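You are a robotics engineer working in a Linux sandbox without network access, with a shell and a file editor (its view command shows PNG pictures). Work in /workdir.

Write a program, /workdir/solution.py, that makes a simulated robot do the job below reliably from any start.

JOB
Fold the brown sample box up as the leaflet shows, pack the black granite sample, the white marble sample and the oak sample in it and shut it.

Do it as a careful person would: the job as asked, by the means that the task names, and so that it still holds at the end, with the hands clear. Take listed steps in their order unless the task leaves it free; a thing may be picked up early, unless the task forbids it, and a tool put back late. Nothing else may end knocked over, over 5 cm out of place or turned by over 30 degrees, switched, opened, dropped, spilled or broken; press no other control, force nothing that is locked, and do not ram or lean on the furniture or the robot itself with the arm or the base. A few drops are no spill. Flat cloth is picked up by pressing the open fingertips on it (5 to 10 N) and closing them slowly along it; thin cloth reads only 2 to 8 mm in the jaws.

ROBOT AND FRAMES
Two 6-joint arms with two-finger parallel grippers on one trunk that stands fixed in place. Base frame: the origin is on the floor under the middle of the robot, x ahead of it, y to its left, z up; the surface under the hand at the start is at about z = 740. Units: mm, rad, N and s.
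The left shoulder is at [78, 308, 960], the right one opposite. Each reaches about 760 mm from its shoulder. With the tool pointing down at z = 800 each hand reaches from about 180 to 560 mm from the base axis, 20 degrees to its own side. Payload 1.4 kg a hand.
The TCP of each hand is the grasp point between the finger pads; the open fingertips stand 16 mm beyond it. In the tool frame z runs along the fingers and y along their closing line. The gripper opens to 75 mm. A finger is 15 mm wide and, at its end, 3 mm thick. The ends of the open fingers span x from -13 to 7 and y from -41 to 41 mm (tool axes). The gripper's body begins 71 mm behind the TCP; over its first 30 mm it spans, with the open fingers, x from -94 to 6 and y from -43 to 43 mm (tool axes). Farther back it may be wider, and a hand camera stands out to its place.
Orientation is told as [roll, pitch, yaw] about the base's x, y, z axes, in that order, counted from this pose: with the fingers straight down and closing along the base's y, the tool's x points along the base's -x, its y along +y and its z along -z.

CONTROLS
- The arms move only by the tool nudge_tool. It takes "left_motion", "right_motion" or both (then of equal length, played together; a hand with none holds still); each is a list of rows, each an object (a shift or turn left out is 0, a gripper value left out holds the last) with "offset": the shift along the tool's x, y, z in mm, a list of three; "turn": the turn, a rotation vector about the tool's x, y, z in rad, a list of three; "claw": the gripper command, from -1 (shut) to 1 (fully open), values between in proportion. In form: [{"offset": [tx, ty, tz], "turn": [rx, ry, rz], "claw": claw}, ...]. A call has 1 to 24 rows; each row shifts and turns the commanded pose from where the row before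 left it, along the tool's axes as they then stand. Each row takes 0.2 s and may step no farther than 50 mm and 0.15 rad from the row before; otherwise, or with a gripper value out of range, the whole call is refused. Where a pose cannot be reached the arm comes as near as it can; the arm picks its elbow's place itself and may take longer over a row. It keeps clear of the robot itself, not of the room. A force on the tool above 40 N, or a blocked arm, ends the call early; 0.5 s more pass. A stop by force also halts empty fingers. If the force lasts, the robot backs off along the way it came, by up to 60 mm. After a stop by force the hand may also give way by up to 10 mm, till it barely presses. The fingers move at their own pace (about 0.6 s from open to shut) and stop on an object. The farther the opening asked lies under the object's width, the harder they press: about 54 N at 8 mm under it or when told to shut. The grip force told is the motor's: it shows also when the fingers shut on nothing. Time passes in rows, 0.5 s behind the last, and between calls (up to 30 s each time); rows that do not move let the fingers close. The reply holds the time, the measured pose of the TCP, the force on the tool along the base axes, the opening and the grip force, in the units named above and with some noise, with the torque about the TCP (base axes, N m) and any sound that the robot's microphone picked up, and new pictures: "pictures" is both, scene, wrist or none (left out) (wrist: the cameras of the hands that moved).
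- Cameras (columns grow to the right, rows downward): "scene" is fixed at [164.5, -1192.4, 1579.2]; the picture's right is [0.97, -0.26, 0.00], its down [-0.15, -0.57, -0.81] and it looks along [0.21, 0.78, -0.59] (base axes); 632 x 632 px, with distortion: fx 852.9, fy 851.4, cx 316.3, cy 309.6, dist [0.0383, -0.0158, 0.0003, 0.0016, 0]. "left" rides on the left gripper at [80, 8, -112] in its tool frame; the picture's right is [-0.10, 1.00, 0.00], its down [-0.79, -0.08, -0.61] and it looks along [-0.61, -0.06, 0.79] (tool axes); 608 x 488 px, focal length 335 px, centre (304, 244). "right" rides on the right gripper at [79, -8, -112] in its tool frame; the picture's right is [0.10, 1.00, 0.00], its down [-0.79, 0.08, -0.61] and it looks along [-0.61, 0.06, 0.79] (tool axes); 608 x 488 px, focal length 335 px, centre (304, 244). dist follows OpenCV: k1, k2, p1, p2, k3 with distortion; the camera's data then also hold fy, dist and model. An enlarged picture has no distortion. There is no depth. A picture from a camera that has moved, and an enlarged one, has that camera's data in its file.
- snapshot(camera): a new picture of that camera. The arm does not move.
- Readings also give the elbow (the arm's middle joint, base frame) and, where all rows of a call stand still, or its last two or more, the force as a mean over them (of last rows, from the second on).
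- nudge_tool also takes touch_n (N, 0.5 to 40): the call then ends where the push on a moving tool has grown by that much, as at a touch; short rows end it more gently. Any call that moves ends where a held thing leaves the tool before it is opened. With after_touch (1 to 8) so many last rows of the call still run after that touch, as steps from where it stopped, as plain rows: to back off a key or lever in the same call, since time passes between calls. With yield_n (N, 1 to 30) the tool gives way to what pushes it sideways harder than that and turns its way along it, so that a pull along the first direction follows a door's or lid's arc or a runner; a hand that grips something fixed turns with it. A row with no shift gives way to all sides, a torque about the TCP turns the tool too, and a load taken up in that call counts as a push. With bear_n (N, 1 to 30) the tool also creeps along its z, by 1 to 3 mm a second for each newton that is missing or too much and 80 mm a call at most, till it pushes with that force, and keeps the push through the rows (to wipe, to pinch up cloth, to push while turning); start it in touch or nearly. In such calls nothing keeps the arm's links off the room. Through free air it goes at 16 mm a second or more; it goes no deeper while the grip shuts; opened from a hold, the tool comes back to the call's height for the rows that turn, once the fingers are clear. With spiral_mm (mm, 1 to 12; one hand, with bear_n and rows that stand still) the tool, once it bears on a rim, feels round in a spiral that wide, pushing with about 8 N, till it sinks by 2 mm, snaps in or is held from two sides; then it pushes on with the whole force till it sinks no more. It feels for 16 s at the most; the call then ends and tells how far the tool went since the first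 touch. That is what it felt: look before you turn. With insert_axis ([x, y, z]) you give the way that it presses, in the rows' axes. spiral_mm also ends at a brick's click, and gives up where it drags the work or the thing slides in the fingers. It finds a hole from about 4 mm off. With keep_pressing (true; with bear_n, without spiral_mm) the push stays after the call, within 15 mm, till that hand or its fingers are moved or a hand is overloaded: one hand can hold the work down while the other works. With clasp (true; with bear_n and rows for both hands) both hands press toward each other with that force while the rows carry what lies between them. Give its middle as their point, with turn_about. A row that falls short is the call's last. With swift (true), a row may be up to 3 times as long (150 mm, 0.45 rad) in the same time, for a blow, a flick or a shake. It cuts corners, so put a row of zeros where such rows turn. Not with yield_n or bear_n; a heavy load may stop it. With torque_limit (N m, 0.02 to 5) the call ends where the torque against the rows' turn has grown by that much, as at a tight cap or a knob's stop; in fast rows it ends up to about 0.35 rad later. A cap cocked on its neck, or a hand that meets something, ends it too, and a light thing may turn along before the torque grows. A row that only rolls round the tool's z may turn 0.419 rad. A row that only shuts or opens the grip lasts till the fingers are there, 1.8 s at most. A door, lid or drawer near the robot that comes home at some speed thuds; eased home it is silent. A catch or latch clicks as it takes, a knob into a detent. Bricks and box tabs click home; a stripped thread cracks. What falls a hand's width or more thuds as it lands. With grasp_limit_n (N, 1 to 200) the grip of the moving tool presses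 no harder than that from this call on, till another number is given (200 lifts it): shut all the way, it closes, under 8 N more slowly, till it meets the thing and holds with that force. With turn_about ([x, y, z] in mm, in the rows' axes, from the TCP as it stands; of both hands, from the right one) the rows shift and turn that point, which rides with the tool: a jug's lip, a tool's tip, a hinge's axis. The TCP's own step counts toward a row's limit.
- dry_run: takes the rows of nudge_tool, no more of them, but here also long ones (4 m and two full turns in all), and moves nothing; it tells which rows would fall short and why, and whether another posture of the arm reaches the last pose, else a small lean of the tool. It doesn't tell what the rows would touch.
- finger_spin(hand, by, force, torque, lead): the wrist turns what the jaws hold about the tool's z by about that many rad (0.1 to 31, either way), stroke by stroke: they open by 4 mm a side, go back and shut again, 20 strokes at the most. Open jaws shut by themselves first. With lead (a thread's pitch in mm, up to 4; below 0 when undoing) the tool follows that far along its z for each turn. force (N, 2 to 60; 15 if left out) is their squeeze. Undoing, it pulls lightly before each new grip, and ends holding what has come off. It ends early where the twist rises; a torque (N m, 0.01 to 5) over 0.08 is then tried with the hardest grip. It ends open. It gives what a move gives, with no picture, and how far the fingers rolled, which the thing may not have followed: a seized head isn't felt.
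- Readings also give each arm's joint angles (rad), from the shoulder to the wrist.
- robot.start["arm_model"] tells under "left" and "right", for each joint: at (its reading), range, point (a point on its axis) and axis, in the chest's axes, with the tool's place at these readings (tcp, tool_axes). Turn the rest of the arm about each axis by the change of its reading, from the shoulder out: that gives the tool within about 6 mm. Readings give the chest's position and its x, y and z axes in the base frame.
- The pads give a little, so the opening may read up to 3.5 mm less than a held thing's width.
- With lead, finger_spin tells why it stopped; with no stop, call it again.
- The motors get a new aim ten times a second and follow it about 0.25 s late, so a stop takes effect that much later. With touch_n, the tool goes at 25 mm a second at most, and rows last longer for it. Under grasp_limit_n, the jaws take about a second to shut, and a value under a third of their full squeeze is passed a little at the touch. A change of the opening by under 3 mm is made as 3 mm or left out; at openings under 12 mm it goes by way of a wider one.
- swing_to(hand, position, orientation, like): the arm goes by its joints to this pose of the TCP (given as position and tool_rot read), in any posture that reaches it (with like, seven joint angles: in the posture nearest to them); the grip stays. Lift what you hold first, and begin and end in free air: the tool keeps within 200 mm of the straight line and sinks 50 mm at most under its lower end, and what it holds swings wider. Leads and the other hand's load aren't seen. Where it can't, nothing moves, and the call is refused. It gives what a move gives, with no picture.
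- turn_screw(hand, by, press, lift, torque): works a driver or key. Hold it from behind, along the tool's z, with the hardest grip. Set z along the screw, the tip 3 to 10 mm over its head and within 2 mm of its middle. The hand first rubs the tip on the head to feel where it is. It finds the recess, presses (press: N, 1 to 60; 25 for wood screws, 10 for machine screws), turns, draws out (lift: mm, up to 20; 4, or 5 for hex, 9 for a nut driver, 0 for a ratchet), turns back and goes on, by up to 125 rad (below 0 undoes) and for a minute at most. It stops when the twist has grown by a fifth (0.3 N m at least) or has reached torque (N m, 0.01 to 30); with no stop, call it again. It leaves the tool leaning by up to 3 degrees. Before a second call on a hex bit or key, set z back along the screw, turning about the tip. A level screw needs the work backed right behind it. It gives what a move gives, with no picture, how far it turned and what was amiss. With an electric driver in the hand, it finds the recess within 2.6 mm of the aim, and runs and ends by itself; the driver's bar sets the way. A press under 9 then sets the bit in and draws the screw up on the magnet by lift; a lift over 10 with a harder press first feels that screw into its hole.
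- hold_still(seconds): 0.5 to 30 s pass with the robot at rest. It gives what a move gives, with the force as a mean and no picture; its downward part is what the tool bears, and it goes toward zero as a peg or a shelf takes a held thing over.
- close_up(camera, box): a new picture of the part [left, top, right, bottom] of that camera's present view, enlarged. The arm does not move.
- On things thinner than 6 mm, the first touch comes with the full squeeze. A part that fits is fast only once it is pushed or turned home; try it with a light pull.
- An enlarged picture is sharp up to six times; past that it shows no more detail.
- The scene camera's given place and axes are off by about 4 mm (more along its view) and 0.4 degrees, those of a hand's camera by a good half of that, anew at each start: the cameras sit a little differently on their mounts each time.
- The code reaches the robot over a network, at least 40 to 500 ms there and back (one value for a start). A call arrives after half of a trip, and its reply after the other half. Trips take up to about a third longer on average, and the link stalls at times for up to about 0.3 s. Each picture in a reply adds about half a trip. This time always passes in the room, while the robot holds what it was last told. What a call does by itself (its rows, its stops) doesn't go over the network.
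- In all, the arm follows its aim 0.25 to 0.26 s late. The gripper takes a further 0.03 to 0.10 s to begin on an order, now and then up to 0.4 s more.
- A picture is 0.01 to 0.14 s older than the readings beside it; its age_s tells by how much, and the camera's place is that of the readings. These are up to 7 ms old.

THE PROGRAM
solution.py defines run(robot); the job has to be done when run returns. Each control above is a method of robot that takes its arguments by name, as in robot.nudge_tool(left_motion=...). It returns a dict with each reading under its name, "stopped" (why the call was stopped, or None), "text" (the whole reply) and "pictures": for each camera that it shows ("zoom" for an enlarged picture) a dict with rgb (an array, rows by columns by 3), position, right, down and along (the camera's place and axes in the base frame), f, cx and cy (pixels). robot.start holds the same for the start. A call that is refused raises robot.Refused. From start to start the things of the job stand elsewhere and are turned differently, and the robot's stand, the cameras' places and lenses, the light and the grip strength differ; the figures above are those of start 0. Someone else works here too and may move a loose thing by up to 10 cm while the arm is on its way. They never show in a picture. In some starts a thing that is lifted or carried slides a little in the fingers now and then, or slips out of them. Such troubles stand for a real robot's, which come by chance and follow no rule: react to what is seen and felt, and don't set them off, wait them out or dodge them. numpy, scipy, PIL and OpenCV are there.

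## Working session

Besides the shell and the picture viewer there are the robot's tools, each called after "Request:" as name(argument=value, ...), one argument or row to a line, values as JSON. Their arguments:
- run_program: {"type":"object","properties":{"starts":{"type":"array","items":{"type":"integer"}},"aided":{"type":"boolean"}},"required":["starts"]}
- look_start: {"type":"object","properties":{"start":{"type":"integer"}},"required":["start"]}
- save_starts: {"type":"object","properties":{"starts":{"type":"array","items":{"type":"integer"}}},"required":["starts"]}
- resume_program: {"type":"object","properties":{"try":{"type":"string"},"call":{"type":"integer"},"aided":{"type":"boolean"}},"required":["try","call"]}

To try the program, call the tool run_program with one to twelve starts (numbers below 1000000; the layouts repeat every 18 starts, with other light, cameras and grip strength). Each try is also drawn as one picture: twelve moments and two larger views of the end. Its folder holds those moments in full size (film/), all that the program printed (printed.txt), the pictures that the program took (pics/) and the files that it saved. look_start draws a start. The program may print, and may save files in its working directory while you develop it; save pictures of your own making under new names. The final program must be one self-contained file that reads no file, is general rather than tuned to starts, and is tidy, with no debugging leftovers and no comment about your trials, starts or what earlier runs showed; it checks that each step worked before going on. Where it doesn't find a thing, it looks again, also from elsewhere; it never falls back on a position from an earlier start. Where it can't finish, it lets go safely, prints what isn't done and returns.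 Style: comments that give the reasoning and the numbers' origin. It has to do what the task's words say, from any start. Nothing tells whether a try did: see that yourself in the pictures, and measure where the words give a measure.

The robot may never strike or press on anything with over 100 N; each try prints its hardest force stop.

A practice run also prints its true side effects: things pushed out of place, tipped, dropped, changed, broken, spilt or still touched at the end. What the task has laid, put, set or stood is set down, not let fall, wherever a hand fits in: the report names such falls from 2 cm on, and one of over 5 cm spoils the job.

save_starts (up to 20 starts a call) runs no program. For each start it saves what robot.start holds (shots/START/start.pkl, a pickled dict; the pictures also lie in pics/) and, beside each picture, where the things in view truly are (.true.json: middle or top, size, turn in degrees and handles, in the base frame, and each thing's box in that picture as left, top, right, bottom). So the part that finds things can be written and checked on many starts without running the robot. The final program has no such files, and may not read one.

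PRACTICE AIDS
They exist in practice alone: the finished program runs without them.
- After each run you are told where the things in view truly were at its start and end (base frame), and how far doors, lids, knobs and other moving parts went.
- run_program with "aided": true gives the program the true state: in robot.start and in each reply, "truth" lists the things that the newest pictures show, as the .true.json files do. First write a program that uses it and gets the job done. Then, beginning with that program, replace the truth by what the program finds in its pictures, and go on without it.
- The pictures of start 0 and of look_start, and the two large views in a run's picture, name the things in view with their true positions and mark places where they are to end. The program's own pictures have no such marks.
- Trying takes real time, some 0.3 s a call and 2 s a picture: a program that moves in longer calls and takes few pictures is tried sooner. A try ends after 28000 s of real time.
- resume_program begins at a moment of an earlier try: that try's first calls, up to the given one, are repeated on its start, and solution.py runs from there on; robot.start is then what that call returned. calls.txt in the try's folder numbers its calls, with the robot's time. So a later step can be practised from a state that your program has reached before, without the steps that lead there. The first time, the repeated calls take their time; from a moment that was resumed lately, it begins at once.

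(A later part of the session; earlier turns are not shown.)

Request:
run_program(
  starts=[126,127,128,129,130,131,132,133,134,135,136,137],
)

```text
start 126: the program ran to its end; ended at 1228 s after 636 calls; force stops 0; side effects: none; picture: runs/081_start126/film.png
truly, at the start (base frame, mm): brown sample box middle [433.0, -248.0, 741.0], turned 149.0 degrees; black granite sample middle [403.0, 73.0, 762.0], turned -69.0 degrees; brown sample box inside top [432.0, -249.0, 743.0], turned 149.0 degrees; white marble sample middle [484.0, 100.0, 762.0], turned -76.0 degrees; oak sample middle [564.0, 126.0, 762.0], turned -70.0 degrees; brown sample box right side middle [334.0, -189.0, 741.0], turned to 0.0 degrees (shut 90.0, open 0.0); brown sample box right back ear middle [281.0, -279.0, 741.0], turned to 0.0 degrees (shut 90.0, open 0.0); brown sample box back wall middle [379.0, -338.0, 741.0], turned to -0.0 degrees (shut 90.0, open 0.0); brown sample box right front ear middle [389.0, -97.0, 741.0], turned to -0.0 degrees (shut 90.0, open 0.0); brown sample box right lid wing middle [236.0, -373.0, 741.0], turned to 0.0 degrees (shut 90.0, open 0.0); brown sample box front wall middle [487.0, -157.0, 741.0], turned to -0.0 degrees (shut 90.0, open 0.0); green plug middle [552.0, 470.0, 758.0], turned -175.0 degrees; brown sample box lid middle [328.0, -424.0, 741.0], turned to -0.0 degrees (shut 90.0, open 0.0); brown sample box wall top middle [501.0, -134.0, 741.0], turned to -0.0 degrees (shut 90.0, open 0.0); brown sample box inner wall middle [514.0, -111.0, 741.0], turned to -0.0 degrees (shut 90.0, open 0.0); brown sample box left side middle [532.0, -307.0, 741.0], turned to 0.0 degrees (shut 90.0, open 0.0)
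truly, at the end (base frame, mm): brown sample box middle [352.0, -70.0, 741.0], turned 180.0 degrees; brown sample box back wall middle [352.0, -152.0, 765.0], turned to 87.4 degrees (shut 90.0, open 0.0); green plug middle [552.0, 470.0, 758.0], turned -175.0 degrees; brown sample box right lid wing middle [264.0, -74.0, 768.0], turned to 87.7 degrees (shut 90.0, open 0.0); brown sample box lid middle [352.0, -77.0, 787.0], turned to 94.0 degrees (shut 90.0, open 0.0); brown sample box right side middle [260.0, -69.0, 765.0], turned to 89.4 degrees (shut 90.0, open 0.0); blue plug middle [591.0, 509.0, 758.0], turned 177.0 degrees; brown sample box left side middle [444.0, -70.0, 765.0], turned to 89.4 degrees (shut 90.0, open 0.0); sample board middle [487.0, 102.0, 746.0], turned -72.0 degrees; brown sample box wall top middle [352.0, 9.0, 789.0], turned to 90.4 degrees (shut 90.0, open 0.0); brown sample box front wall middle [352.0, 12.0, 765.0], turned to 89.4 degrees (shut 90.0, open 0.0); brown sample box lid flap middle [352.0, 1.0, 765.0], turned to 85.6 degrees (shut 90.0, open 0.0)
truly, parts that move: brown sample box right side turns from 90 (shut) to 0 (open) degrees: 0 at the start, 0 to 139.1 on the way, 89.4 at the end; brown sample box right back ear turns from 90 (shut) to 0 (open) degrees: 0 at the start, -9.6 to 164.8 on the way, 89.5 at the end; brown sample box back wall turns from 90 (shut) to 0 (open) degrees: -0 at the start, -0.6 to 90.6 on the way, 87.4 at the end; brown sample box right front ear turns from 90 (shut) to 0 (open) degrees: -0 at the start, -9.6 to 154.7 on the way, 89.6 at the end; brown sample box right lid wing turns from 90 (shut) to 0 (open) degrees: 0 at the start, 0 to 143.7 on the way, 87.7 at the end; brown sample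 box front wall turns from 90 (shut) to 0 (open) degrees: -0 at the start, -0.1 to 90.6 on the way, 89.4 at the end; brown sample box lid turns from 90 (shut) to 0 (open) degrees: -0 at the start, -0.3 to 94 on the way, 94 at the end; brown sample box wall top turns from 90 (shut) to 0 (open) degrees: -0 at the start, -0 to 97.3 on the way, 90.4 at the end
upright far side: the move was cut short
The box is folded, packed and shut.

start 127: the program ran to its end; ended at 1128 s after 633 calls; force stops 0; side effects: none; picture: runs/081_start127/film.png
truly, at the start (base frame, mm): brown sample box middle [380.0, -167.0, 741.0], turned -148.0 degrees; black granite sample middle [646.0, 201.0, 762.0], turned 123.0 degrees; brown sample box inside top [381.0, -169.0, 743.0], turned -148.0 degrees; white marble sample middle [572.0, 158.0, 762.0], turned 116.0 degrees; oak sample middle [498.0, 116.0, 762.0], turned 122.0 degrees; brown sample box wall top middle [310.0, -55.0, 741.0], turned to -0.0 degrees (shut 90.0, open 0.0); brown sample box right front ear middle [226.0, -136.0, 741.0], turned to -0.0 degrees (shut 90.0, open 0.0); brown sample box inner wall middle [297.0, -32.0, 741.0], turned to 0.0 degrees (shut 90.0, open 0.0); brown sample box front wall middle [325.0, -78.0, 741.0], turned to -0.0 degrees (shut 90.0, open 0.0); brown sample box right side middle [282.0, -228.0, 741.0], turned to 0.0 degrees (shut 90.0, open 0.0); brown sample box left front ear middle [421.0, -15.0, 741.0], turned to -0.0 degrees (shut 90.0, open 0.0); green plug middle [496.0, 494.0, 758.0], turned -176.0 degrees; brown sample box left side middle [478.0, -106.0, 741.0], turned to 0.0 degrees (shut 90.0, open 0.0); brown sample box right back ear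 middle [338.0, -317.0, 741.0], turned to 0.0 degrees (shut 90.0, open 0.0); brown sample box back wall middle [436.0, -257.0, 741.0], turned to -0.0 degrees (shut 90.0, open 0.0); blue plug middle [535.0, 533.0, 758.0], turned 176.0 degrees
truly, at the end (base frame, mm): green plug middle [496.0, 494.0, 758.0], turned -176.0 degrees; brown sample box back wall middle [337.0, -105.0, 765.0], turned to 87.4 degrees (shut 90.0, open 0.0); blue plug middle [535.0, 533.0, 758.0], turned 176.0 degrees; brown sample box wall top middle [310.0, 54.0, 789.0], turned to 87.8 degrees (shut 90.0, open 0.0); brown sample box right lid wing middle [237.0, -42.0, 769.0], turned to 87.7 degrees (shut 90.0, open 0.0); brown sample box front wall middle [309.0, 57.0, 765.0], turned to 89.4 degrees (shut 90.0, open 0.0); brown sample box right side middle [233.0, -39.0, 765.0], turned to 89.3 degrees (shut 90.0, open 0.0); brown sample box inner wall middle [311.0, 50.0, 766.0], turned to 91.3 degrees (shut 90.0, open 0.0); brown sample box lid middle [324.0, -30.0, 787.0], turned to 93.3 degrees (shut 90.0, open 0.0); brown sample box lid flap middle [311.0, 46.0, 767.0], turned to 86.3 degrees (shut 90.0, open 0.0); brown sample box left side middle [414.0, -8.0, 765.0], turned to 89.3 degrees (shut 90.0, open 0.0); sample board middle [572.0, 158.0, 746.0], turned 120.0 degrees
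truly, parts that move: brown sample box wall top turns from 90 (shut) to 0 (open) degrees: -0 at the start, -0 to 88.3 on the way, 87.8 at the end; brown sample box right front ear turns from 90 (shut) to 0 (open) degrees: -0 at the start, -9.6 to 160.5 on the way, 89.6 at the end; brown sample box inner wall turns from 90 (shut) to 0 (open) degrees: 0 at the start, -0.6 to 122.5 on the way, 91.3 at the end; brown sample box front wall turns from 90 (shut) to 0 (open) degrees: -0 at the start, -0.1 to 90.8 on the way, 89.4 at the end; brown sample box right side turns from 90 (shut) to 0 (open) degrees: 0 at the start, 0 to 139.1 on the way, 89.3 at the end; brown sample box left front ear turns from 90 (shut) to 0 (open) degrees: -0 at the start, -2.8 to 155.9 on the way, 89.6 at the end; brown sample box left side turns from 90 (shut) to 0 (open) degrees: 0 at the start, 0 to 136.5 on the way, 89.3 at the end; brown sample box right back ear turns from 90 (shut) to 0 (open) degrees: 0 at the start, -9.6 to 155.5 on the way, 89.4 at the end
near side: the move was cut short
The box is folded, packed and shut.

start 128: the program ran to its end; ended at 1287 s after 656 calls; force stops 0; side effects: none; picture: runs/081_start128/film.png
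truly, at the start (base frame, mm): brown sample box middle [307.0, -81.0, 741.0], turned -176.0 degrees; black granite sample middle [512.0, 237.0, 762.0], turned 99.0 degrees; brown sample box inside top [307.0, -83.0, 743.0], turned -176.0 degrees; white marble sample middle [428.0, 228.0, 762.0], turned 92.0 degrees; oak sample middle [343.0, 220.0, 762.0], turned 98.0 degrees; brown sample box left side middle [422.0, -74.0, 741.0], turned to 0.0 degrees (shut 90.0, open 0.0); brown sample box front wall middle [300.0, 24.0, 741.0], turned to -0.0 degrees (shut 90.0, open 0.0); brown sample box back wall middle [313.0, -186.0, 741.0], turned to -0.0 degrees (shut 90.0, open 0.0); brown sample box right side middle [192.0, -89.0, 741.0], turned to 0.0 degrees (shut 90.0, open 0.0); brown sample box wall top middle [298.0, 51.0, 741.0], turned to -0.0 degrees (shut 90.0, open 0.0); sample board middle [428.0, 228.0, 746.0], turned 96.0 degrees; brown sample box left front ear middle [415.0, 33.0, 741.0], turned to -0.0 degrees (shut 90.0, open 0.0); brown sample box left back ear middle [428.0, -179.0, 741.0], turned to 0.0 degrees (shut 90.0, open 0.0); brown sample box inner wall middle [297.0, 77.0, 741.0], turned to 0.0 degrees (shut 90.0, open 0.0); brown sample box right front ear middle [185.0, 19.0, 741.0], turned to -0.0 degrees (shut 90.0, open 0.0); brown sample box right back ear middle [198.0, -193.0, 741.0], turned to 0.0 degrees (shut 90.0, open 0.0)
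truly, at the end (base frame, mm): sample board middle [428.0, 228.0, 746.0], turned 96.0 degrees; brown sample box back wall middle [348.0, -102.0, 765.0], turned to 87.3 degrees (shut 90.0, open 0.0); brown sample box wall top middle [340.0, 59.0, 789.0], turned to 87.4 degrees (shut 90.0, open 0.0); brown sample box front wall middle [340.0, 63.0, 765.0], turned to 89.4 degrees (shut 90.0, open 0.0); brown sample box inner wall middle [340.0, 56.0, 766.0], turned to 91.8 degrees (shut 90.0, open 0.0); brown sample box lid flap middle [341.0, 51.0, 769.0], turned to 86.9 degrees (shut 90.0, open 0.0); blue plug middle [553.0, 602.0, 758.0], turned 168.0 degrees; brown sample box right lid wing middle [256.0, -27.0, 770.0], turned to 87.6 degrees (shut 90.0, open 0.0); brown sample box lid middle [344.0, -26.0, 788.0], turned to 92.7 degrees (shut 90.0, open 0.0); brown sample box right side middle [252.0, -23.0, 765.0], turned to 89.2 degrees (shut 90.0, open 0.0); brown sample box left side middle [436.0, -15.0, 765.0], turned to 89.2 degrees (shut 90.0, open 0.0)
truly, parts that move: brown sample box left side turns from 90 (shut) to 0 (open) degrees: 0 at the start, 0 to 136.6 on the way, 89.2 at the end; brown sample box front wall turns from 90 (shut) to 0 (open) degrees: -0 at the start, -0.1 to 90.8 on the way, 89.4 at the end; brown sample box back wall turns from 90 (shut) to 0 (open) degrees: -0 at the start, -0.8 to 90.5 on the way, 87.3 at the end; brown sample box right side turns from 90 (shut) to 0 (open) degrees: 0 at the start, 0 to 137.7 on the way, 89.2 at the end; brown sample box wall top turns from 90 (shut) to 0 (open) degrees: -0 at the start, -0 to 88.1 on the way, 87.4 at the end; brown sample box left front ear turns from 90 (shut) to 0 (open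) degrees: -0 at the start, -3 to 156.8 on the way, 89.6 at the end; brown sample box left back ear turns from 90 (shut) to 0 (open) degrees: 0 at the start, -3.1 to 159.6 on the way, 89.4 at the end; brown sample box inner wall turns from 90 (shut) to 0 (open) degrees: 0 at the start, -0.8 to 123 on the way, 91.8 at the end
The box is folded, packed and shut.

start 129: the program ran to its end; ended at 1383 s after 752 calls; force stops 0; side effects: none; picture: runs/081_start129/film.png
truly, at the start (base frame, mm): brown sample box middle [347.0, 3.0, 741.0], turned 169.0 degrees; black granite sample middle [553.0, 326.0, 762.0], turned 106.0 degrees; brown sample box inside top [347.0, 1.0, 743.0], turned 169.0 degrees; white marble sample middle [470.0, 307.0, 762.0], turned 99.0 degrees; oak sample middle [388.0, 287.0, 762.0], turned 105.0 degrees; brown sample box right side middle [234.0, 25.0, 741.0], turned to 0.0 degrees (shut 90.0, open 0.0); brown sample box right back ear middle [215.0, -78.0, 741.0], turned to 0.0 degrees (shut 90.0, open 0.0); brown sample box back wall middle [327.0, -100.0, 741.0], turned to -0.0 degrees (shut 90.0, open 0.0); sample board middle [470.0, 307.0, 746.0], turned 103.0 degrees; brown sample box right front ear middle [255.0, 130.0, 741.0], turned to -0.0 degrees (shut 90.0, open 0.0); brown sample box inner wall middle [377.0, 159.0, 741.0], turned to 0.0 degrees (shut 90.0, open 0.0); brown sample box front wall middle [367.0, 107.0, 741.0], turned to -0.0 degrees (shut 90.0, open 0.0); brown sample box wall top middle [372.0, 133.0, 741.0], turned to -0.0 degrees (shut 90.0, open 0.0); brown sample box right lid wing middle [205.0, -182.0, 741.0], turned to 0.0 degrees (shut 90.0, open 0.0); brown sample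 box left side middle [460.0, -19.0, 741.0], turned to 0.0 degrees (shut 90.0, open 0.0); brown sample box lid middle [308.0, -198.0, 741.0], turned to 0.0 degrees (shut 90.0, open 0.0)
truly, at the end (base frame, mm): brown sample box inside top [310.0, -42.0, 743.0], turned -170.0 degrees; sample board middle [470.0, 307.0, 746.0], turned 103.0 degrees; brown sample box right back ear middle [259.0, -130.0, 765.0], turned to 89.4 degrees (shut 90.0, open 0.0); brown sample box back wall middle [324.0, -122.0, 765.0], turned to 87.4 degrees (shut 90.0, open 0.0); green plug middle [398.0, 624.0, 758.0], turned -172.0 degrees; brown sample box right lid wing middle [225.0, -60.0, 770.0], turned to 93.2 degrees (shut 90.0, open 0.0); brown sample box right side middle [219.0, -57.0, 765.0], turned to 89.3 degrees (shut 90.0, open 0.0); brown sample box lid middle [310.0, -48.0, 788.0], turned to 93.1 degrees (shut 90.0, open 0.0); brown sample box wall top middle [295.0, 37.0, 789.0], turned to 87.7 degrees (shut 90.0, open 0.0); brown sample box front wall middle [295.0, 40.0, 765.0], turned to 89.4 degrees (shut 90.0, open 0.0); brown sample box inner wall middle [296.0, 33.0, 766.0], turned to 91.4 degrees (shut 90.0, open 0.0); brown sample box lid flap middle [297.0, 28.0, 768.0], turned to 86.5 degrees (shut 90.0, open 0.0); brown sample box left lid wing middle [394.0, -30.0, 770.0], turned to 96.4 degrees (shut 90.0, open 0.0); brown sample box left side middle [400.0, -25.0, 765.0], turned to 89.3 degrees (shut 90.0, open 0.0); downlight board middle [612.0, 610.0, 773.0], turned -174.0 degrees
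truly, parts that move: brown sample box right side turns from 90 (shut) to 0 (open) degrees: 0 at the start, 0 to 135.2 on the way, 89.3 at the end; brown sample box right back ear turns from 90 (shut) to 0 (open) degrees: 0 at the start, -1.2 to 169.7 on the way, 89.4 at the end; brown sample box back wall turns from 90 (shut) to 0 (open) degrees: -0 at the start, -0.9 to 90.5 on the way, 87.4 at the end; brown sample box right front ear turns from 90 (shut) to 0 (open) degrees: -0 at the start, -1.2 to 158.1 on the way, 89.6 at the end; brown sample box inner wall turns from 90 (shut) to 0 (open) degrees: 0 at the start, -1.1 to 122.4 on the way, 91.4 at the end; brown sample box front wall turns from 90 (shut) to 0 (open) degrees: -0 at the start, -0.1 to 90.8 on the way, 89.4 at the end; brown sample box wall top turns from 90 (shut) to 0 (open) degrees: -0 at the start, -0 to 87.9 on the way, 87.7 at the end; brown sample box right lid wing turns from 90 (shut) to 0 (open) degrees: 0 at the start, 0 to 158.1 on the way, 93.2 at the end
The box is folded, packed and shut.

start 130: the program ran to its end; ended at 1188 s after 622 calls; force stops 0; side effects: none; picture: runs/081_start130/film.png
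truly, at the start (base frame, mm): brown sample box middle [430.0, -36.0, 741.0], turned 163.0 degrees; black granite sample middle [463.0, 298.0, 762.0], turned -109.0 degrees; brown sample box inside top [429.0, -37.0, 743.0], turned 163.0 degrees; white marble sample middle [541.0, 266.0, 762.0], turned -116.0 degrees; oak sample middle [620.0, 235.0, 762.0], turned -110.0 degrees; brown sample box right back ear middle [289.0, -103.0, 741.0], turned to 0.0 degrees (shut 90.0, open 0.0); brown sample box right side middle [320.0, -2.0, 741.0], turned to 0.0 degrees (shut 90.0, open 0.0); brown sample box right lid wing middle [269.0, -205.0, 741.0], turned to 0.0 degrees (shut 90.0, open 0.0); brown sample box back wall middle [399.0, -137.0, 741.0], turned to -0.0 degrees (shut 90.0, open 0.0); brown sample box right front ear middle [351.0, 100.0, 741.0], turned to -0.0 degrees (shut 90.0, open 0.0); brown sample box lid middle [370.0, -232.0, 741.0], turned to 0.0 degrees (shut 90.0, open 0.0); brown sample box front wall middle [460.0, 65.0, 741.0], turned to -0.0 degrees (shut 90.0, open 0.0); brown sample box wall top middle [468.0, 91.0, 741.0], turned to -0.0 degrees (shut 90.0, open 0.0); brown sample box inner wall middle [476.0, 116.0, 741.0], turned to 0.0 degrees (shut 90.0, open 0.0); sample board middle [541.0, 266.0, 746.0], turned -112.0 degrees; brown sample box left back ear middle [509.0, -169.0, 741.0], turned to 0.0 degrees (shut 90.0, open 0.0)
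truly, at the end (base frame, mm): brown sample box inside top [324.0, -33.0, 743.0], turned -172.0 degrees; green plug middle [456.0, 578.0, 758.0], turned -172.0 degrees; brown sample box back wall middle [336.0, -113.0, 765.0], turned to 87.3 degrees (shut 90.0, open 0.0); sample board middle [541.0, 266.0, 746.0], turned -112.0 degrees; brown sample box wall top middle [313.0, 47.0, 789.0], turned to 89.9 degrees (shut 90.0, open 0.0); brown sample box front wall middle [312.0, 50.0, 765.0], turned to 89.4 degrees (shut 90.0, open 0.0); blue plug middle [492.0, 619.0, 758.0], turned 180.0 degrees; brown sample box right lid wing middle [238.0, -48.0, 770.0], turned to 87.6 degrees (shut 90.0, open 0.0); brown sample box right side middle [233.0, -44.0, 765.0], turned to 89.3 degrees (shut 90.0, open 0.0); brown sample box inner wall middle [314.0, 43.0, 765.0], turned to 89.2 degrees (shut 90.0, open 0.0); brown sample box lid middle [325.0, -38.0, 788.0], turned to 93.1 degrees (shut 90.0, open 0.0); brown sample box lid flap middle [314.0, 39.0, 768.0], turned to 86.5 degrees (shut 90.0, open 0.0); brown sample box left lid wing middle [410.0, -23.0, 770.0], turned to 92.9 degrees (shut 90.0, open 0.0); brown sample box left side middle [415.0, -18.0, 765.0], turned to 89.3 degrees (shut 90.0, open 0.0)
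truly, parts that move: brown sample box right back ear turns from 90 (shut) to 0 (open) degrees: 0 at the start, -9 to 155.5 on the way, 89.4 at the end; brown sample box right side turns from 90 (shut) to 0 (open) degrees: 0 at the start, 0 to 138.8 on the way, 89.3 at the end; brown sample box right lid wing turns from 90 (shut) to 0 (open) degrees: 0 at the start, 0 to 154.6 on the way, 87.6 at the end; brown sample box back wall turns from 90 (shut) to 0 (open) degrees: -0 at the start, -1.2 to 90.5 on the way, 87.3 at the end; brown sample box right front ear turns from 90 (shut) to 0 (open) degrees: -0 at the start, -9 to 155 on the way, 89.6 at the end; brown sample box lid turns from 90 (shut) to 0 (open) degrees: 0 at the start, -0.4 to 93.1 on the way, 93.1 at the end; brown sample box front wall turns from 90 (shut) to 0 (open) degrees: -0 at the start, -0.1 to 90.7 on the way, 89.4 at the end; brown sample box wall top turns from 90 (shut) to 0 (open) degrees: -0 at the start, -0 to 90.8 on the way, 89.9 at the end
The box is folded, packed and shut.

start 131: the program ran to its end; ended at 1413 s after 784 calls; force stops 1, the hardest at 40 N; side effects: none; picture: runs/081_start131/film.png
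truly, at the start (base frame, mm): brown sample box middle [288.0, -103.0, 741.0], turned 143.0 degrees; black granite sample middle [411.0, 111.0, 762.0], turned -65.0 degrees; brown sample box inside top [287.0, -104.0, 743.0], turned 143.0 degrees; white marble sample middle [490.0, 143.0, 762.0], turned -72.0 degrees; oak sample middle [569.0, 176.0, 762.0], turned -66.0 degrees; brown sample box right side middle [196.0, -34.0, 741.0], turned to 0.0 degrees (shut 90.0, open 0.0); brown sample box back wall middle [225.0, -187.0, 741.0], turned to -0.0 degrees (shut 90.0, open 0.0); brown sample box front wall middle [351.0, -19.0, 741.0], turned to -0.0 degrees (shut 90.0, open 0.0); green plug middle [449.0, 498.0, 758.0], turned -180.0 degrees; brown sample box right front ear middle [261.0, 52.0, 741.0], turned to -0.0 degrees (shut 90.0, open 0.0); brown sample box wall top middle [368.0, 3.0, 741.0], turned to -0.0 degrees (shut 90.0, open 0.0); brown sample box left side middle [380.0, -172.0, 741.0], turned to 0.0 degrees (shut 90.0, open 0.0); brown sample box inner wall middle [383.0, 24.0, 741.0], turned to 0.0 degrees (shut 90.0, open 0.0); brown sample box left back ear middle [317.0, -256.0, 741.0], turned to 0.0 degrees (shut 90.0, open 0.0); brown sample box left front ear middle [445.0, -86.0, 741.0], turned to -0.0 degrees (shut 90.0, open 0.0); blue plug middle [491.0, 534.0, 758.0], turned 172.0 degrees
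truly, at the end (base frame, mm): brown sample box middle [345.0, -69.0, 741.0], turned -176.0 degrees; brown sample box inside top [345.0, -71.0, 743.0], turned -176.0 degrees; brown sample box right back ear middle [286.0, -152.0, 765.0], turned to 89.4 degrees (shut 90.0, open 0.0); brown sample box back wall middle [351.0, -152.0, 765.0], turned to 87.4 degrees (shut 90.0, open 0.0); brown sample box right lid wing middle [260.0, -80.0, 769.0], turned to 93.7 degrees (shut 90.0, open 0.0); brown sample box lid middle [345.0, -76.0, 787.0], turned to 93.6 degrees (shut 90.0, open 0.0); brown sample box right side middle [253.0, -76.0, 765.0], turned to 89.4 degrees (shut 90.0, open 0.0); sample board middle [490.0, 143.0, 746.0], turned -68.0 degrees; box leaflet middle [591.0, -240.0, 873.0], turned -86.0 degrees; brown sample box left lid wing middle [432.0, -67.0, 769.0], turned to 88.9 degrees (shut 90.0, open 0.0); brown sample box wall top middle [339.0, 9.0, 789.0], turned to 89.8 degrees (shut 90.0, open 0.0); brown sample box left side middle [436.0, -62.0, 765.0], turned to 89.4 degrees (shut 90.0, open 0.0); brown sample box front wall middle [339.0, 12.0, 765.0], turned to 89.4 degrees (shut 90.0, open 0.0); brown sample box inner wall middle [339.0, 5.0, 765.0], turned to 89.4 degrees (shut 90.0, open 0.0); downlight board middle [659.0, 454.0, 773.0], turned 177.0 degrees; brown sample box lid flap middle [340.0, 1.0, 767.0], turned to 86.1 degrees (shut 90.0, open 0.0)
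truly, parts that move: brown sample box right side turns from 90 (shut) to 0 (open) degrees: 0 at the start, 0 to 140.2 on the way, 89.4 at the end; brown sample box back wall turns from 90 (shut) to 0 (open) degrees: -0 at the start, -0.9 to 90.5 on the way, 87.4 at the end; brown sample box front wall turns from 90 (shut) to 0 (open) degrees: -0 at the start, -0.1 to 90.8 on the way, 89.4 at the end; brown sample box right front ear turns from 90 (shut) to 0 (open) degrees: -0 at the start, -11.9 to 156.7 on the way, 89.6 at the end; brown sample box wall top turns from 90 (shut) to 0 (open) degrees: -0 at the start, -0 to 89.8 on the way, 89.8 at the end; brown sample box left side turns from 90 (shut) to 0 (open) degrees: 0 at the start, 0 to 138.2 on the way, 89.4 at the end; brown sample box inner wall turns from 90 (shut) to 0 (open) degrees: 0 at the start, -1.1 to 108.5 on the way, 89.4 at the end; brown sample box left back ear turns from 90 (shut) to 0 (open) degrees: 0 at the start, -5.6 to 150.5 on the way, 89.4 at the end
black sample: the move was cut short
The box is folded, packed and shut.

start 132: the program ran to its end; ended at 1207 s after 670 calls; force stops 0; side effects: none; picture: runs/081_start132/film.png
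truly, at the start (base frame, mm): brown sample box middle [440.0, -180.0, 741.0], turned 147.0 degrees; black granite sample middle [470.0, 187.0, 762.0], turned 142.0 degrees; brown sample box inside top [439.0, -181.0, 743.0], turned 147.0 degrees; white marble sample middle [415.0, 123.0, 762.0], turned 135.0 degrees; oak sample middle [360.0, 58.0, 762.0], turned 141.0 degrees; sample board middle [415.0, 123.0, 746.0], turned 139.0 degrees; brown sample box right back ear middle [287.0, -205.0, 741.0], turned to 0.0 degrees (shut 90.0, open 0.0); brown sample box back wall middle [382.0, -268.0, 741.0], turned to -0.0 degrees (shut 90.0, open 0.0); brown sample box right side middle [344.0, -117.0, 741.0], turned to 0.0 degrees (shut 90.0, open 0.0); brown sample box right lid wing middle [238.0, -297.0, 741.0], turned to 0.0 degrees (shut 90.0, open 0.0); brown sample box right front ear middle [402.0, -27.0, 741.0], turned to -0.0 degrees (shut 90.0, open 0.0); brown sample box lid middle [328.0, -352.0, 741.0], turned to -0.0 degrees (shut 90.0, open 0.0); brown sample box left back ear middle [479.0, -330.0, 741.0], turned to 0.0 degrees (shut 90.0, open 0.0); brown sample box front wall middle [498.0, -92.0, 741.0], turned to -0.0 degrees (shut 90.0, open 0.0); brown sample box left side middle [536.0, -243.0, 741.0], turned to 0.0 degrees (shut 90.0, open 0.0); brown sample box left lid wing middle [414.0, -412.0, 741.0], turned to 0.0 degrees (shut 90.0, open 0.0)
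truly, at the end (base frame, mm): brown sample box middle [361.0, -95.0, 741.0], turned 177.0 degrees; brown sample box right back ear middle [292.0, -170.0, 765.0], turned to 89.6 degrees (shut 90.0, open 0.0); brown sample box back wall middle [357.0, -178.0, 765.0], turned to 87.4 degrees (shut 90.0, open 0.0); brown sample box lid middle [361.0, -102.0, 787.0], turned to 93.6 degrees (shut 90.0, open 0.0); brown sample box right lid wing middle [275.0, -96.0, 769.0], turned to 92.7 degrees (shut 90.0, open 0.0); brown sample box right side middle [269.0, -91.0, 765.0], turned to 89.4 degrees (shut 90.0, open 0.0); sample board middle [415.0, 123.0, 746.0], turned 139.0 degrees; brown sample box left side middle [453.0, -99.0, 765.0], turned to 89.4 degrees (shut 90.0, open 0.0); brown sample box wall top middle [364.0, -17.0, 789.0], turned to 80.7 degrees (shut 90.0, open 0.0); brown sample box inner wall middle [364.0, -20.0, 766.0], turned to 98.3 degrees (shut 90.0, open 0.0); brown sample box front wall middle [365.0, -13.0, 765.0], turned to 89.5 degrees (shut 90.0, open 0.0)
truly, parts that move: brown sample box right back ear turns from 90 (shut) to 0 (open) degrees: 0 at the start, -6.1 to 158.2 on the way, 89.6 at the end; brown sample box back wall turns from 90 (shut) to 0 (open) degrees: -0 at the start, -0.7 to 90.5 on the way, 87.4 at the end; brown sample box right side turns from 90 (shut) to 0 (open) degrees: 0 at the start, 0 to 137.4 on the way, 89.4 at the end; brown sample box right lid wing turns from 90 (shut) to 0 (open) degrees: 0 at the start, 0 to 158 on the way, 92.7 at the end; brown sample box right front ear turns from 90 (shut) to 0 (open) degrees: -0 at the start, -6.1 to 159 on the way, 89.6 at the end; brown sample box lid turns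 from 90 (shut) to 0 (open) degrees: -0 at the start, -0.3 to 93.6 on the way, 93.6 at the end; brown sample box left back ear turns from 90 (shut) to 0 (open) degrees: 0 at the start, -3.4 to 159.8 on the way, 89.6 at the end; brown sample box front wall turns from 90 (shut) to 0 (open) degrees: -0 at the start, -0.1 to 90.6 on the way, 89.5 at the end
The box is folded, packed and shut.

start 133: the program ran to its end; ended at 1501 s after 761 calls; force stops 0; side effects: none; picture: runs/081_start133/film.png
truly, at the start (base frame, mm): brown sample box middle [280.0, -180.0, 741.0], turned 137.0 degrees; black granite sample middle [450.0, 18.0, 762.0], turned 61.0 degrees; brown sample box inside top [279.0, -181.0, 743.0], turned 137.0 degrees; white marble sample middle [378.0, 63.0, 762.0], turned 54.0 degrees; oak sample middle [305.0, 108.0, 762.0], turned 60.0 degrees; sample board middle [378.0, 63.0, 746.0], turned 58.0 degrees; brown sample box left side middle [365.0, -258.0, 741.0], turned to -0.0 degrees (shut 90.0, open 0.0); brown sample box front wall middle [352.0, -103.0, 741.0], turned to -0.0 degrees (shut 90.0, open 0.0); brown sample box left front ear middle [438.0, -179.0, 741.0], turned to -0.0 degrees (shut 90.0, open 0.0); brown sample box wall top middle [370.0, -83.0, 741.0], turned to -0.0 degrees (shut 90.0, open 0.0); brown sample box right front ear middle [268.0, -23.0, 741.0], turned to -0.0 degrees (shut 90.0, open 0.0); brown sample box inner wall middle [388.0, -63.0, 741.0], turned to -0.0 degrees (shut 90.0, open 0.0); brown sample box left back ear middle [294.0, -335.0, 741.0], turned to 0.0 degrees (shut 90.0, open 0.0); brown sample box back wall middle [209.0, -258.0, 741.0], turned to -0.0 degrees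 (shut 90.0, open 0.0); brown sample box right side middle [195.0, -102.0, 741.0], turned to 0.0 degrees (shut 90.0, open 0.0); brown sample box lid middle [141.0, -331.0, 741.0], turned to -0.0 degrees (shut 90.0, open 0.0)
truly, at the end (base frame, mm): brown sample box middle [288.0, -97.0, 741.0], turned -171.0 degrees; brown sample box back wall middle [301.0, -179.0, 765.0], turned to 87.3 degrees (shut 90.0, open 0.0); brown sample box lid middle [289.0, -104.0, 788.0], turned to 93.1 degrees (shut 90.0, open 0.0); brown sample box right side middle [198.0, -112.0, 765.0], turned to 89.2 degrees (shut 90.0, open 0.0); brown sample box left side middle [379.0, -82.0, 765.0], turned to 89.2 degrees (shut 90.0, open 0.0); sample board middle [378.0, 64.0, 746.0], turned 58.0 degrees; brown sample box lid flap middle [277.0, -28.0, 768.0], turned to 86.5 degrees (shut 90.0, open 0.0); brown sample box wall top middle [275.0, -19.0, 789.0], turned to 89.9 degrees (shut 90.0, open 0.0); brown sample box front wall middle [275.0, -16.0, 765.0], turned to 89.4 degrees (shut 90.0, open 0.0); box leaflet middle [667.0, -183.0, 873.0], turned -111.0 degrees
truly, parts that move: brown sample box left side turns from 90 (shut) to 0 (open) degrees: -0 at the start, -0 to 140.4 on the way, 89.2 at the end; brown sample box front wall turns from 90 (shut) to 0 (open) degrees: -0 at the start, -0.1 to 92 on the way, 89.4 at the end; brown sample box left front ear turns from 90 (shut) to 0 (open) degrees: -0 at the start, -12.2 to 152.3 on the way, 89.6 at the end; brown sample box wall top turns from 90 (shut) to 0 (open) degrees: -0 at the start, -0 to 97.3 on the way, 89.9 at the end; brown sample box right front ear turns from 90 (shut) to 0 (open) degrees: -0 at the start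, -7.4 to 158.8 on the way, 89.6 at the end; brown sample box inner wall turns from 90 (shut) to 0 (open) degrees: -0 at the start, -0.9 to 110.8 on the way, 89.2 at the end; brown sample box left back ear turns from 90 (shut) to 0 (open) degrees: 0 at the start, -12.2 to 149 on the way, 89.4 at the end; brown sample box back wall turns from 90 (shut) to 0 (open) degrees: -0 at the start, -0.8 to 90.5 on the way, 87.3 at the end
The box is folded, packed and shut.

start 134: the program ran to its end; ended at 1304 s after 729 calls; force stops 0; side effects: none; picture: runs/081_start134/film.png
truly, at the start (base frame, mm): brown sample box middle [303.0, -208.0, 741.0], turned 146.0 degrees; black granite sample middle [267.0, 84.0, 762.0], turned -86.0 degrees; brown sample box inside top [302.0, -209.0, 743.0], turned 146.0 degrees; white marble sample middle [352.0, 86.0, 762.0], turned -93.0 degrees; oak sample middle [437.0, 88.0, 762.0], turned -87.0 degrees; green plug middle [460.0, 429.0, 758.0], turned 178.0 degrees; blue plug middle [503.0, 462.0, 758.0], turned 170.0 degrees; brown sample box left side middle [399.0, -272.0, 741.0], turned to 0.0 degrees (shut 90.0, open 0.0); brown sample box front wall middle [362.0, -120.0, 741.0], turned to -0.0 degrees (shut 90.0, open 0.0); brown sample box back wall middle [245.0, -295.0, 741.0], turned to -0.0 degrees (shut 90.0, open 0.0); brown sample box wall top middle [377.0, -98.0, 741.0], turned to -0.0 degrees (shut 90.0, open 0.0); brown sample box left back ear middle [340.0, -359.0, 741.0], turned to 0.0 degrees (shut 90.0, open 0.0); brown sample box left front ear middle [459.0, -183.0, 741.0], turned to -0.0 degrees (shut 90.0, open 0.0); brown sample box right side middle [208.0, -144.0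, 741.0], turned to 0.0 degrees (shut 90.0, open 0.0); brown sample box inner wall middle [392.0, -76.0, 741.0], turned to 0.0 degrees (shut 90.0, open 0.0); brown sample box right front ear middle [268.0, -55.0, 741.0], turned to -0.0 degrees (shut 90.0, open 0.0)
truly, at the end (base frame, mm): brown sample box middle [351.0, -79.0, 741.0], turned -179.0 degrees; green plug middle [460.0, 429.0, 758.0], turned 178.0 degrees; brown sample box back wall middle [353.0, -162.0, 765.0], turned to 87.4 degrees (shut 90.0, open 0.0); blue plug middle [503.0, 462.0, 758.0], turned 170.0 degrees; brown sample box lid middle [351.0, -86.0, 787.0], turned to 93.4 degrees (shut 90.0, open 0.0); brown sample box right side middle [259.0, -81.0, 765.0], turned to 89.5 degrees (shut 90.0, open 0.0); sample board middle [352.0, 86.0, 746.0], turned -89.0 degrees; box leaflet middle [593.0, -263.0, 873.0], turned -107.0 degrees; brown sample box left side middle [443.0, -77.0, 765.0], turned to 89.4 degrees (shut 90.0, open 0.0); brown sample box wall top middle [350.0, -1.0, 788.0], turned to 91.6 degrees (shut 90.0, open 0.0); brown sample box lid flap middle [350.0, -9.0, 767.0], turned to 86.2 degrees (shut 90.0, open 0.0); brown sample box front wall middle [349.0, 3.0, 765.0], turned to 89.4 degrees (shut 90.0, open 0.0); green lead middle [651.0, 412.0, 755.0]; brown sample box inner wall middle [350.0, -4.0, 765.0], turned to 87.6 degrees (shut 90.0, open 0.0); downlight board middle [668.0, 376.0, 773.0], turned 175.0 degrees
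truly, parts that move: brown sample box left side turns from 90 (shut) to 0 (open) degrees: 0 at the start, 0 to 141.2 on the way, 89.4 at the end; brown sample box front wall turns from 90 (shut) to 0 (open) degrees: -0 at the start, -0.2 to 91.2 on the way, 89.4 at the end; brown sample box back wall turns from 90 (shut) to 0 (open) degrees: -0 at the start, -0.9 to 90.5 on the way, 87.4 at the end; brown sample box wall top turns from 90 (shut) to 0 (open) degrees: -0 at the start, -0.1 to 91.7 on the way, 91.6 at the end; brown sample box left back ear turns from 90 (shut) to 0 (open) degrees: 0 at the start, -14 to 156.4 on the way, 89.4 at the end; brown sample box left front ear turns from 90 (shut) to 0 (open) degrees: -0 at the start, -14 to 154 on the way, 89.6 at the end; brown sample box right side turns from 90 (shut) to 0 (open) degrees: 0 at the start, 0 to 138.5 on the way, 89.5 at the end; brown sample box inner wall turns from 90 (shut) to 0 (open) degrees: 0 at the start, -0.8 to 108.8 on the way, 87.6 at the end
front wall: the hand doesn't come down on the wall
The box is folded, packed and shut.

start 135: the program ran to its end; ended at 1513 s after 821 calls; force stops 1, the hardest at 48 N; side effects: none; picture: runs/081_start135/film.png
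truly, at the start (base frame, mm): brown sample box middle [299.0, -128.0, 741.0], turned 169.0 degrees; black granite sample middle [312.0, 155.0, 762.0], turned -100.0 degrees; brown sample box inside top [298.0, -130.0, 743.0], turned 169.0 degrees; white marble sample middle [395.0, 136.0, 762.0], turned -107.0 degrees; oak sample middle [478.0, 117.0, 762.0], turned -101.0 degrees; brown sample box back wall middle [279.0, -231.0, 741.0], turned to -0.0 degrees (shut 90.0, open 0.0); brown sample box left side middle [412.0, -149.0, 741.0], turned to 0.0 degrees (shut 90.0, open 0.0); brown sample box front wall middle [318.0, -24.0, 741.0], turned to -0.0 degrees (shut 90.0, open 0.0); brown sample box right side middle [185.0, -107.0, 741.0], turned to 0.0 degrees (shut 90.0, open 0.0); brown sample box left back ear middle [392.0, -252.0, 741.0], turned to 0.0 degrees (shut 90.0, open 0.0); brown sample box wall top middle [323.0, 2.0, 741.0], turned to -0.0 degrees (shut 90.0, open 0.0); brown sample box left front ear middle [431.0, -44.0, 741.0], turned to -0.0 degrees (shut 90.0, open 0.0); brown sample box inner wall middle [328.0, 28.0, 741.0], turned to 0.0 degrees (shut 90.0, open 0.0); brown sample box right front ear middle [205.0, -1.0, 741.0], turned to -0.0 degrees (shut 90.0, open 0.0); brown sample box lid middle [261.0, -330.0, 741.0], turned to 0.0 degrees (shut 90.0, open 0.0); brown sample box left lid wing middle [363.0, -352.0, 741.0], turned to 0.0 degrees (shut 90.0, open 0.0)
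truly, at the end (base frame, mm): brown sample box middle [338.0, -40.0, 741.0], turned -171.0 degrees; brown sample box inside top [338.0, -42.0, 743.0], turned -171.0 degrees; green plug middle [464.0, 449.0, 758.0], turned 177.0 degrees; blue plug middle [507.0, 482.0, 758.0], turned 169.0 degrees; brown sample box back wall middle [351.0, -122.0, 765.0], turned to 87.3 degrees (shut 90.0, open 0.0); sample board middle [395.0, 136.0, 746.0], turned -103.0 degrees; brown sample box left back ear middle [415.0, -107.0, 765.0], turned to 89.4 degrees (shut 90.0, open 0.0); brown sample box right lid wing middle [253.0, -58.0, 770.0], turned to 92.0 degrees (shut 90.0, open 0.0); brown sample box right side middle [247.0, -55.0, 765.0], turned to 89.3 degrees (shut 90.0, open 0.0); brown sample box lid middle [339.0, -47.0, 788.0], turned to 93.2 degrees (shut 90.0, open 0.0); brown sample box wall top middle [325.0, 38.0, 789.0], turned to 89.3 degrees (shut 90.0, open 0.0); box leaflet middle [622.0, -235.0, 873.0], turned -109.0 degrees; brown sample box front wall middle [325.0, 41.0, 765.0], turned to 89.4 degrees (shut 90.0, open 0.0); brown sample box inner wall middle [326.0, 34.0, 765.0], turned to 89.8 degrees (shut 90.0, open 0.0); brown sample box lid flap middle [326.0, 29.0, 768.0], turned to 86.4 degrees (shut 90.0, open 0.0); brown sample box left lid wing middle [424.0, -30.0, 770.0], turned to 90.3 degrees (shut 90.0, open 0.0)
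truly, parts that move: brown sample box back wall turns from 90 (shut) to 0 (open) degrees: -0 at the start, -0.5 to 90.5 on the way, 87.3 at the end; brown sample box left side turns from 90 (shut) to 0 (open) degrees: 0 at the start, 0 to 134.4 on the way, 89.3 at the end; brown sample box front wall turns from 90 (shut) to 0 (open) degrees: -0 at the start, -0.1 to 92.1 on the way, 89.4 at the end; brown sample box right side turns from 90 (shut) to 0 (open) degrees: 0 at the start, 0 to 137.9 on the way, 89.3 at the end; brown sample box left back ear turns from 90 (shut) to 0 (open) degrees: 0 at the start, -0.5 to 156.5 on the way, 89.4 at the end; brown sample box wall top turns from 90 (shut) to 0 (open) degrees: -0 at the start, -0 to 97.1 on the way, 89.3 at the end; brown sample box left front ear turns from 90 (shut) to 0 (open) degrees: -0 at the start, -0.5 to 156.1 on the way, 89.6 at the end; brown sample box inner wall turns from 90 (shut) to 0 (open) degrees: 0 at the start, -0.6 to 108.9 on the way, 89.8 at the end
front wall: the move was cut short
front wall: the jaws don't shut on the double wall
The box is folded, packed and shut.

start 136: the program ran to its end; ended at 1147 s after 612 calls; force stops 0; side effects: none; picture: runs/081_start136/film.png
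truly, at the start (base frame, mm): brown sample box middle [383.0, -154.0, 741.0], turned 176.0 degrees; black granite sample middle [446.0, 183.0, 762.0], turned 121.0 degrees; brown sample box inside top [383.0, -156.0, 743.0], turned 176.0 degrees; white marble sample middle [371.0, 142.0, 762.0], turned 114.0 degrees; oak sample middle [296.0, 102.0, 762.0], turned 120.0 degrees; sample board middle [371.0, 142.0, 746.0], turned 118.0 degrees; brown sample box right front ear middle [276.0, -39.0, 741.0], turned to -0.0 degrees (shut 90.0, open 0.0); brown sample box front wall middle [391.0, -49.0, 741.0], turned to -0.0 degrees (shut 90.0, open 0.0); brown sample box right side middle [268.0, -146.0, 741.0], turned to 0.0 degrees (shut 90.0, open 0.0); brown sample box wall top middle [393.0, -22.0, 741.0], turned to -0.0 degrees (shut 90.0, open 0.0); brown sample box inner wall middle [395.0, 4.0, 741.0], turned to 0.0 degrees (shut 90.0, open 0.0); brown sample box right back ear middle [261.0, -250.0, 741.0], turned to 0.0 degrees (shut 90.0, open 0.0); brown sample box back wall middle [376.0, -259.0, 741.0], turned to -0.0 degrees (shut 90.0, open 0.0); brown sample box left front ear middle [506.0, -55.0, 741.0], turned to -0.0 degrees (shut 90.0, open 0.0); brown sample box left side middle [498.0, -163.0, 741.0], turned to 0.0 degrees (shut 90.0, open 0.0); brown sample box left back ear middle [490.0, -267.0, 741.0], turned to 0.0 degrees (shut 90.0, open 0.0)
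truly, at the end (base frame, mm): brown sample box inside top [323.0, -52.0, 743.0], turned -172.0 degrees; brown sample box right back ear middle [269.0, -137.0, 765.0], turned to 89.6 degrees (shut 90.0, open 0.0); brown sample box back wall middle [334.0, -132.0, 765.0], turned to 87.4 degrees (shut 90.0, open 0.0); sample board middle [371.0, 142.0, 746.0], turned 118.0 degrees; green plug middle [489.0, 559.0, 758.0], turned -176.0 degrees; brown sample box lid middle [324.0, -57.0, 786.0], turned to 94.1 degrees (shut 90.0, open 0.0); brown sample box right lid wing middle [238.0, -66.0, 768.0], turned to 91.5 degrees (shut 90.0, open 0.0); brown sample box right side middle [232.0, -63.0, 765.0], turned to 89.4 degrees (shut 90.0, open 0.0); blue plug middle [528.0, 597.0, 758.0], turned 176.0 degrees; brown sample box left lid wing middle [408.0, -43.0, 768.0], turned to 95.3 degrees (shut 90.0, open 0.0); brown sample box wall top middle [312.0, 28.0, 789.0], turned to 86.7 degrees (shut 90.0, open 0.0); brown sample box left side middle [414.0, -37.0, 765.0], turned to 89.4 degrees (shut 90.0, open 0.0); brown sample box front wall middle [312.0, 31.0, 765.0], turned to 89.4 degrees (shut 90.0, open 0.0); brown sample box inner wall middle [313.0, 24.0, 766.0], turned to 92.5 degrees (shut 90.0, open 0.0); brown sample box lid flap middle [313.0, 20.0, 765.0], turned to 85.6 degrees (shut 90.0, open 0.0)
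truly, parts that move: brown sample box right front ear turns from 90 (shut) to 0 (open) degrees: -0 at the start, -5.9 to 156.9 on the way, 89.6 at the end; brown sample box front wall turns from 90 (shut) to 0 (open) degrees: -0 at the start, -0.1 to 92.2 on the way, 89.4 at the end; brown sample box right side turns from 90 (shut) to 0 (open) degrees: 0 at the start, 0 to 137.5 on the way, 89.4 at the end; brown sample box wall top turns from 90 (shut) to 0 (open) degrees: -0 at the start, -0 to 88.9 on the way, 86.7 at the end; brown sample box inner wall turns from 90 (shut) to 0 (open) degrees: 0 at the start, 0 to 117.1 on the way, 92.5 at the end; brown sample box right back ear turns from 90 (shut) to 0 (open) degrees: 0 at the start, -5.9 to 160.4 on the way, 89.6 at the end; brown sample box back wall turns from 90 (shut) to 0 (open) degrees: -0 at the start, -1 to 90.5 on the way, 87.4 at the end; brown sample box left front ear turns from 90 (shut) to 0 (open) degrees: -0 at the start, -1.6 to 155.3 on the way, 89.6 at the end
The box is folded, packed and shut.

start 137: the program ran to its end; ended at 1329 s after 665 calls; force stops 0; side effects: none; picture: runs/081_start137/film.png
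truly, at the start (base frame, mm): brown sample box middle [393.0, -106.0, 741.0], turned 155.0 degrees; black granite sample middle [568.0, 302.0, 762.0], turned 129.0 degrees; brown sample box inside top [392.0, -107.0, 743.0], turned 155.0 degrees; white marble sample middle [500.0, 251.0, 762.0], turned 122.0 degrees; oak sample middle [431.0, 201.0, 762.0], turned 128.0 degrees; brown sample box right side middle [288.0, -57.0, 741.0], turned to 0.0 degrees (shut 90.0, open 0.0); brown sample box right front ear middle [333.0, 40.0, 741.0], turned to -0.0 degrees (shut 90.0, open 0.0); brown sample box right back ear middle [244.0, -153.0, 741.0], turned to 0.0 degrees (shut 90.0, open 0.0); brown sample box front wall middle [437.0, -10.0, 741.0], turned to -0.0 degrees (shut 90.0, open 0.0); brown sample box wall top middle [448.0, 14.0, 741.0], turned to -0.0 degrees (shut 90.0, open 0.0); brown sample box back wall middle [348.0, -201.0, 741.0], turned to -0.0 degrees (shut 90.0, open 0.0); brown sample box inner wall middle [459.0, 38.0, 741.0], turned to 0.0 degrees (shut 90.0, open 0.0); brown sample box right lid wing middle [210.0, -251.0, 741.0], turned to 0.0 degrees (shut 90.0, open 0.0); brown sample box left side middle [497.0, -154.0, 741.0], turned to 0.0 degrees (shut 90.0, open 0.0); brown sample box lid middle [306.0, -292.0, 741.0], turned to -0.0 degrees (shut 90.0, open 0.0); brown sample box left front ear middle [542.0, -56.0, 741.0], turned to -0.0 degrees (shut 90.0, open 0.0)
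truly, at the end (base frame, mm): sample board middle [500.0, 251.0, 746.0], turned 126.0 degrees; brown sample box right back ear middle [279.0, -105.0, 765.0], turned to 89.5 degrees (shut 90.0, open 0.0); brown sample box back wall middle [344.0, -103.0, 765.0], turned to 87.4 degrees (shut 90.0, open 0.0); brown sample box wall top middle [328.0, 58.0, 789.0], turned to 88.5 degrees (shut 90.0, open 0.0); brown sample box front wall middle [328.0, 61.0, 765.0], turned to 89.4 degrees (shut 90.0, open 0.0); brown sample box inner wall middle [329.0, 54.0, 766.0], turned to 90.6 degrees (shut 90.0, open 0.0); brown sample box lid flap middle [329.0, 49.0, 766.0], turned to 85.8 degrees (shut 90.0, open 0.0); brown sample box right lid wing middle [249.0, -34.0, 769.0], turned to 88.0 degrees (shut 90.0, open 0.0); brown sample box right side middle [245.0, -30.0, 765.0], turned to 89.4 degrees (shut 90.0, open 0.0); brown sample box lid middle [337.0, -28.0, 787.0], turned to 93.9 degrees (shut 90.0, open 0.0); brown sample box left side middle [427.0, -11.0, 765.0], turned to 89.4 degrees (shut 90.0, open 0.0)
truly, parts that move: brown sample box right side turns from 90 (shut) to 0 (open) degrees: 0 at the start, 0 to 135.2 on the way, 89.4 at the end; brown sample box right front ear turns from 90 (shut) to 0 (open) degrees: -0 at the start, -1.2 to 156.4 on the way, 89.6 at the end; brown sample box right back ear turns from 90 (shut) to 0 (open) degrees: 0 at the start, -1.2 to 160.5 on the way, 89.5 at the end; brown sample box front wall turns from 90 (shut) to 0 (open) degrees: -0 at the start, -2 to 91.9 on the way, 89.4 at the end; brown sample box wall top turns from 90 (shut) to 0 (open) degrees: -0 at the start, -0 to 89.1 on the way, 88.5 at the end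; brown sample box back wall turns from 90 (shut) to 0 (open) degrees: -0 at the start, -1 to 90.5 on the way, 87.4 at the end; brown sample box inner wall turns from 90 (shut) to 0 (open) degrees: 0 at the start, -0.1 to 108.9 on the way, 90.6 at the end; brown sample box right lid wing turns from 90 (shut) to 0 (open) degrees: 0 at the start, 0 to 148.9 on the way, 88 at the end
The box is folded, packed and shut.
```

```bash
cd /workdir; cp solution.py solution_081.py; rm -rf src_v19; cp -r src src_v19; cat src/[a-w]_*.py | cmp - solution.py && echo same; ls runs/081_start131 runs/081_start131/film; ls runs/081_start131/pics | tail -14; ls runs/081_start131/pics | wc -l; tail -5 runs/081_start131/calls.txt
```

```text
same
runs/081_start131:
calls.txt
film
film.png
pics
printed.txt
solution.py

runs/081_start131/film:
00_0s.png
01_39s.png
02_96s.png
03_150s.png
04_215s.png
05_335s.png
06_464s.png
07_719s.png
08_840s.png
09_986s.png
10_1212s.png
11_1413s.png
803_left.json
803_left.png
806_left.json
806_left.png
818_left.json
818_left.png
819_left.json
819_left.png
824_left.json
824_left.png
837_left.json
837_left.png
840_left.json
840_left.png
332
780 1400.7 s snapshot
781 1406.7 s dry_run
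782 1409.9 s nudge_tool
783 1410.0 s dry_run
784 1412.6 s nudge_tool
```

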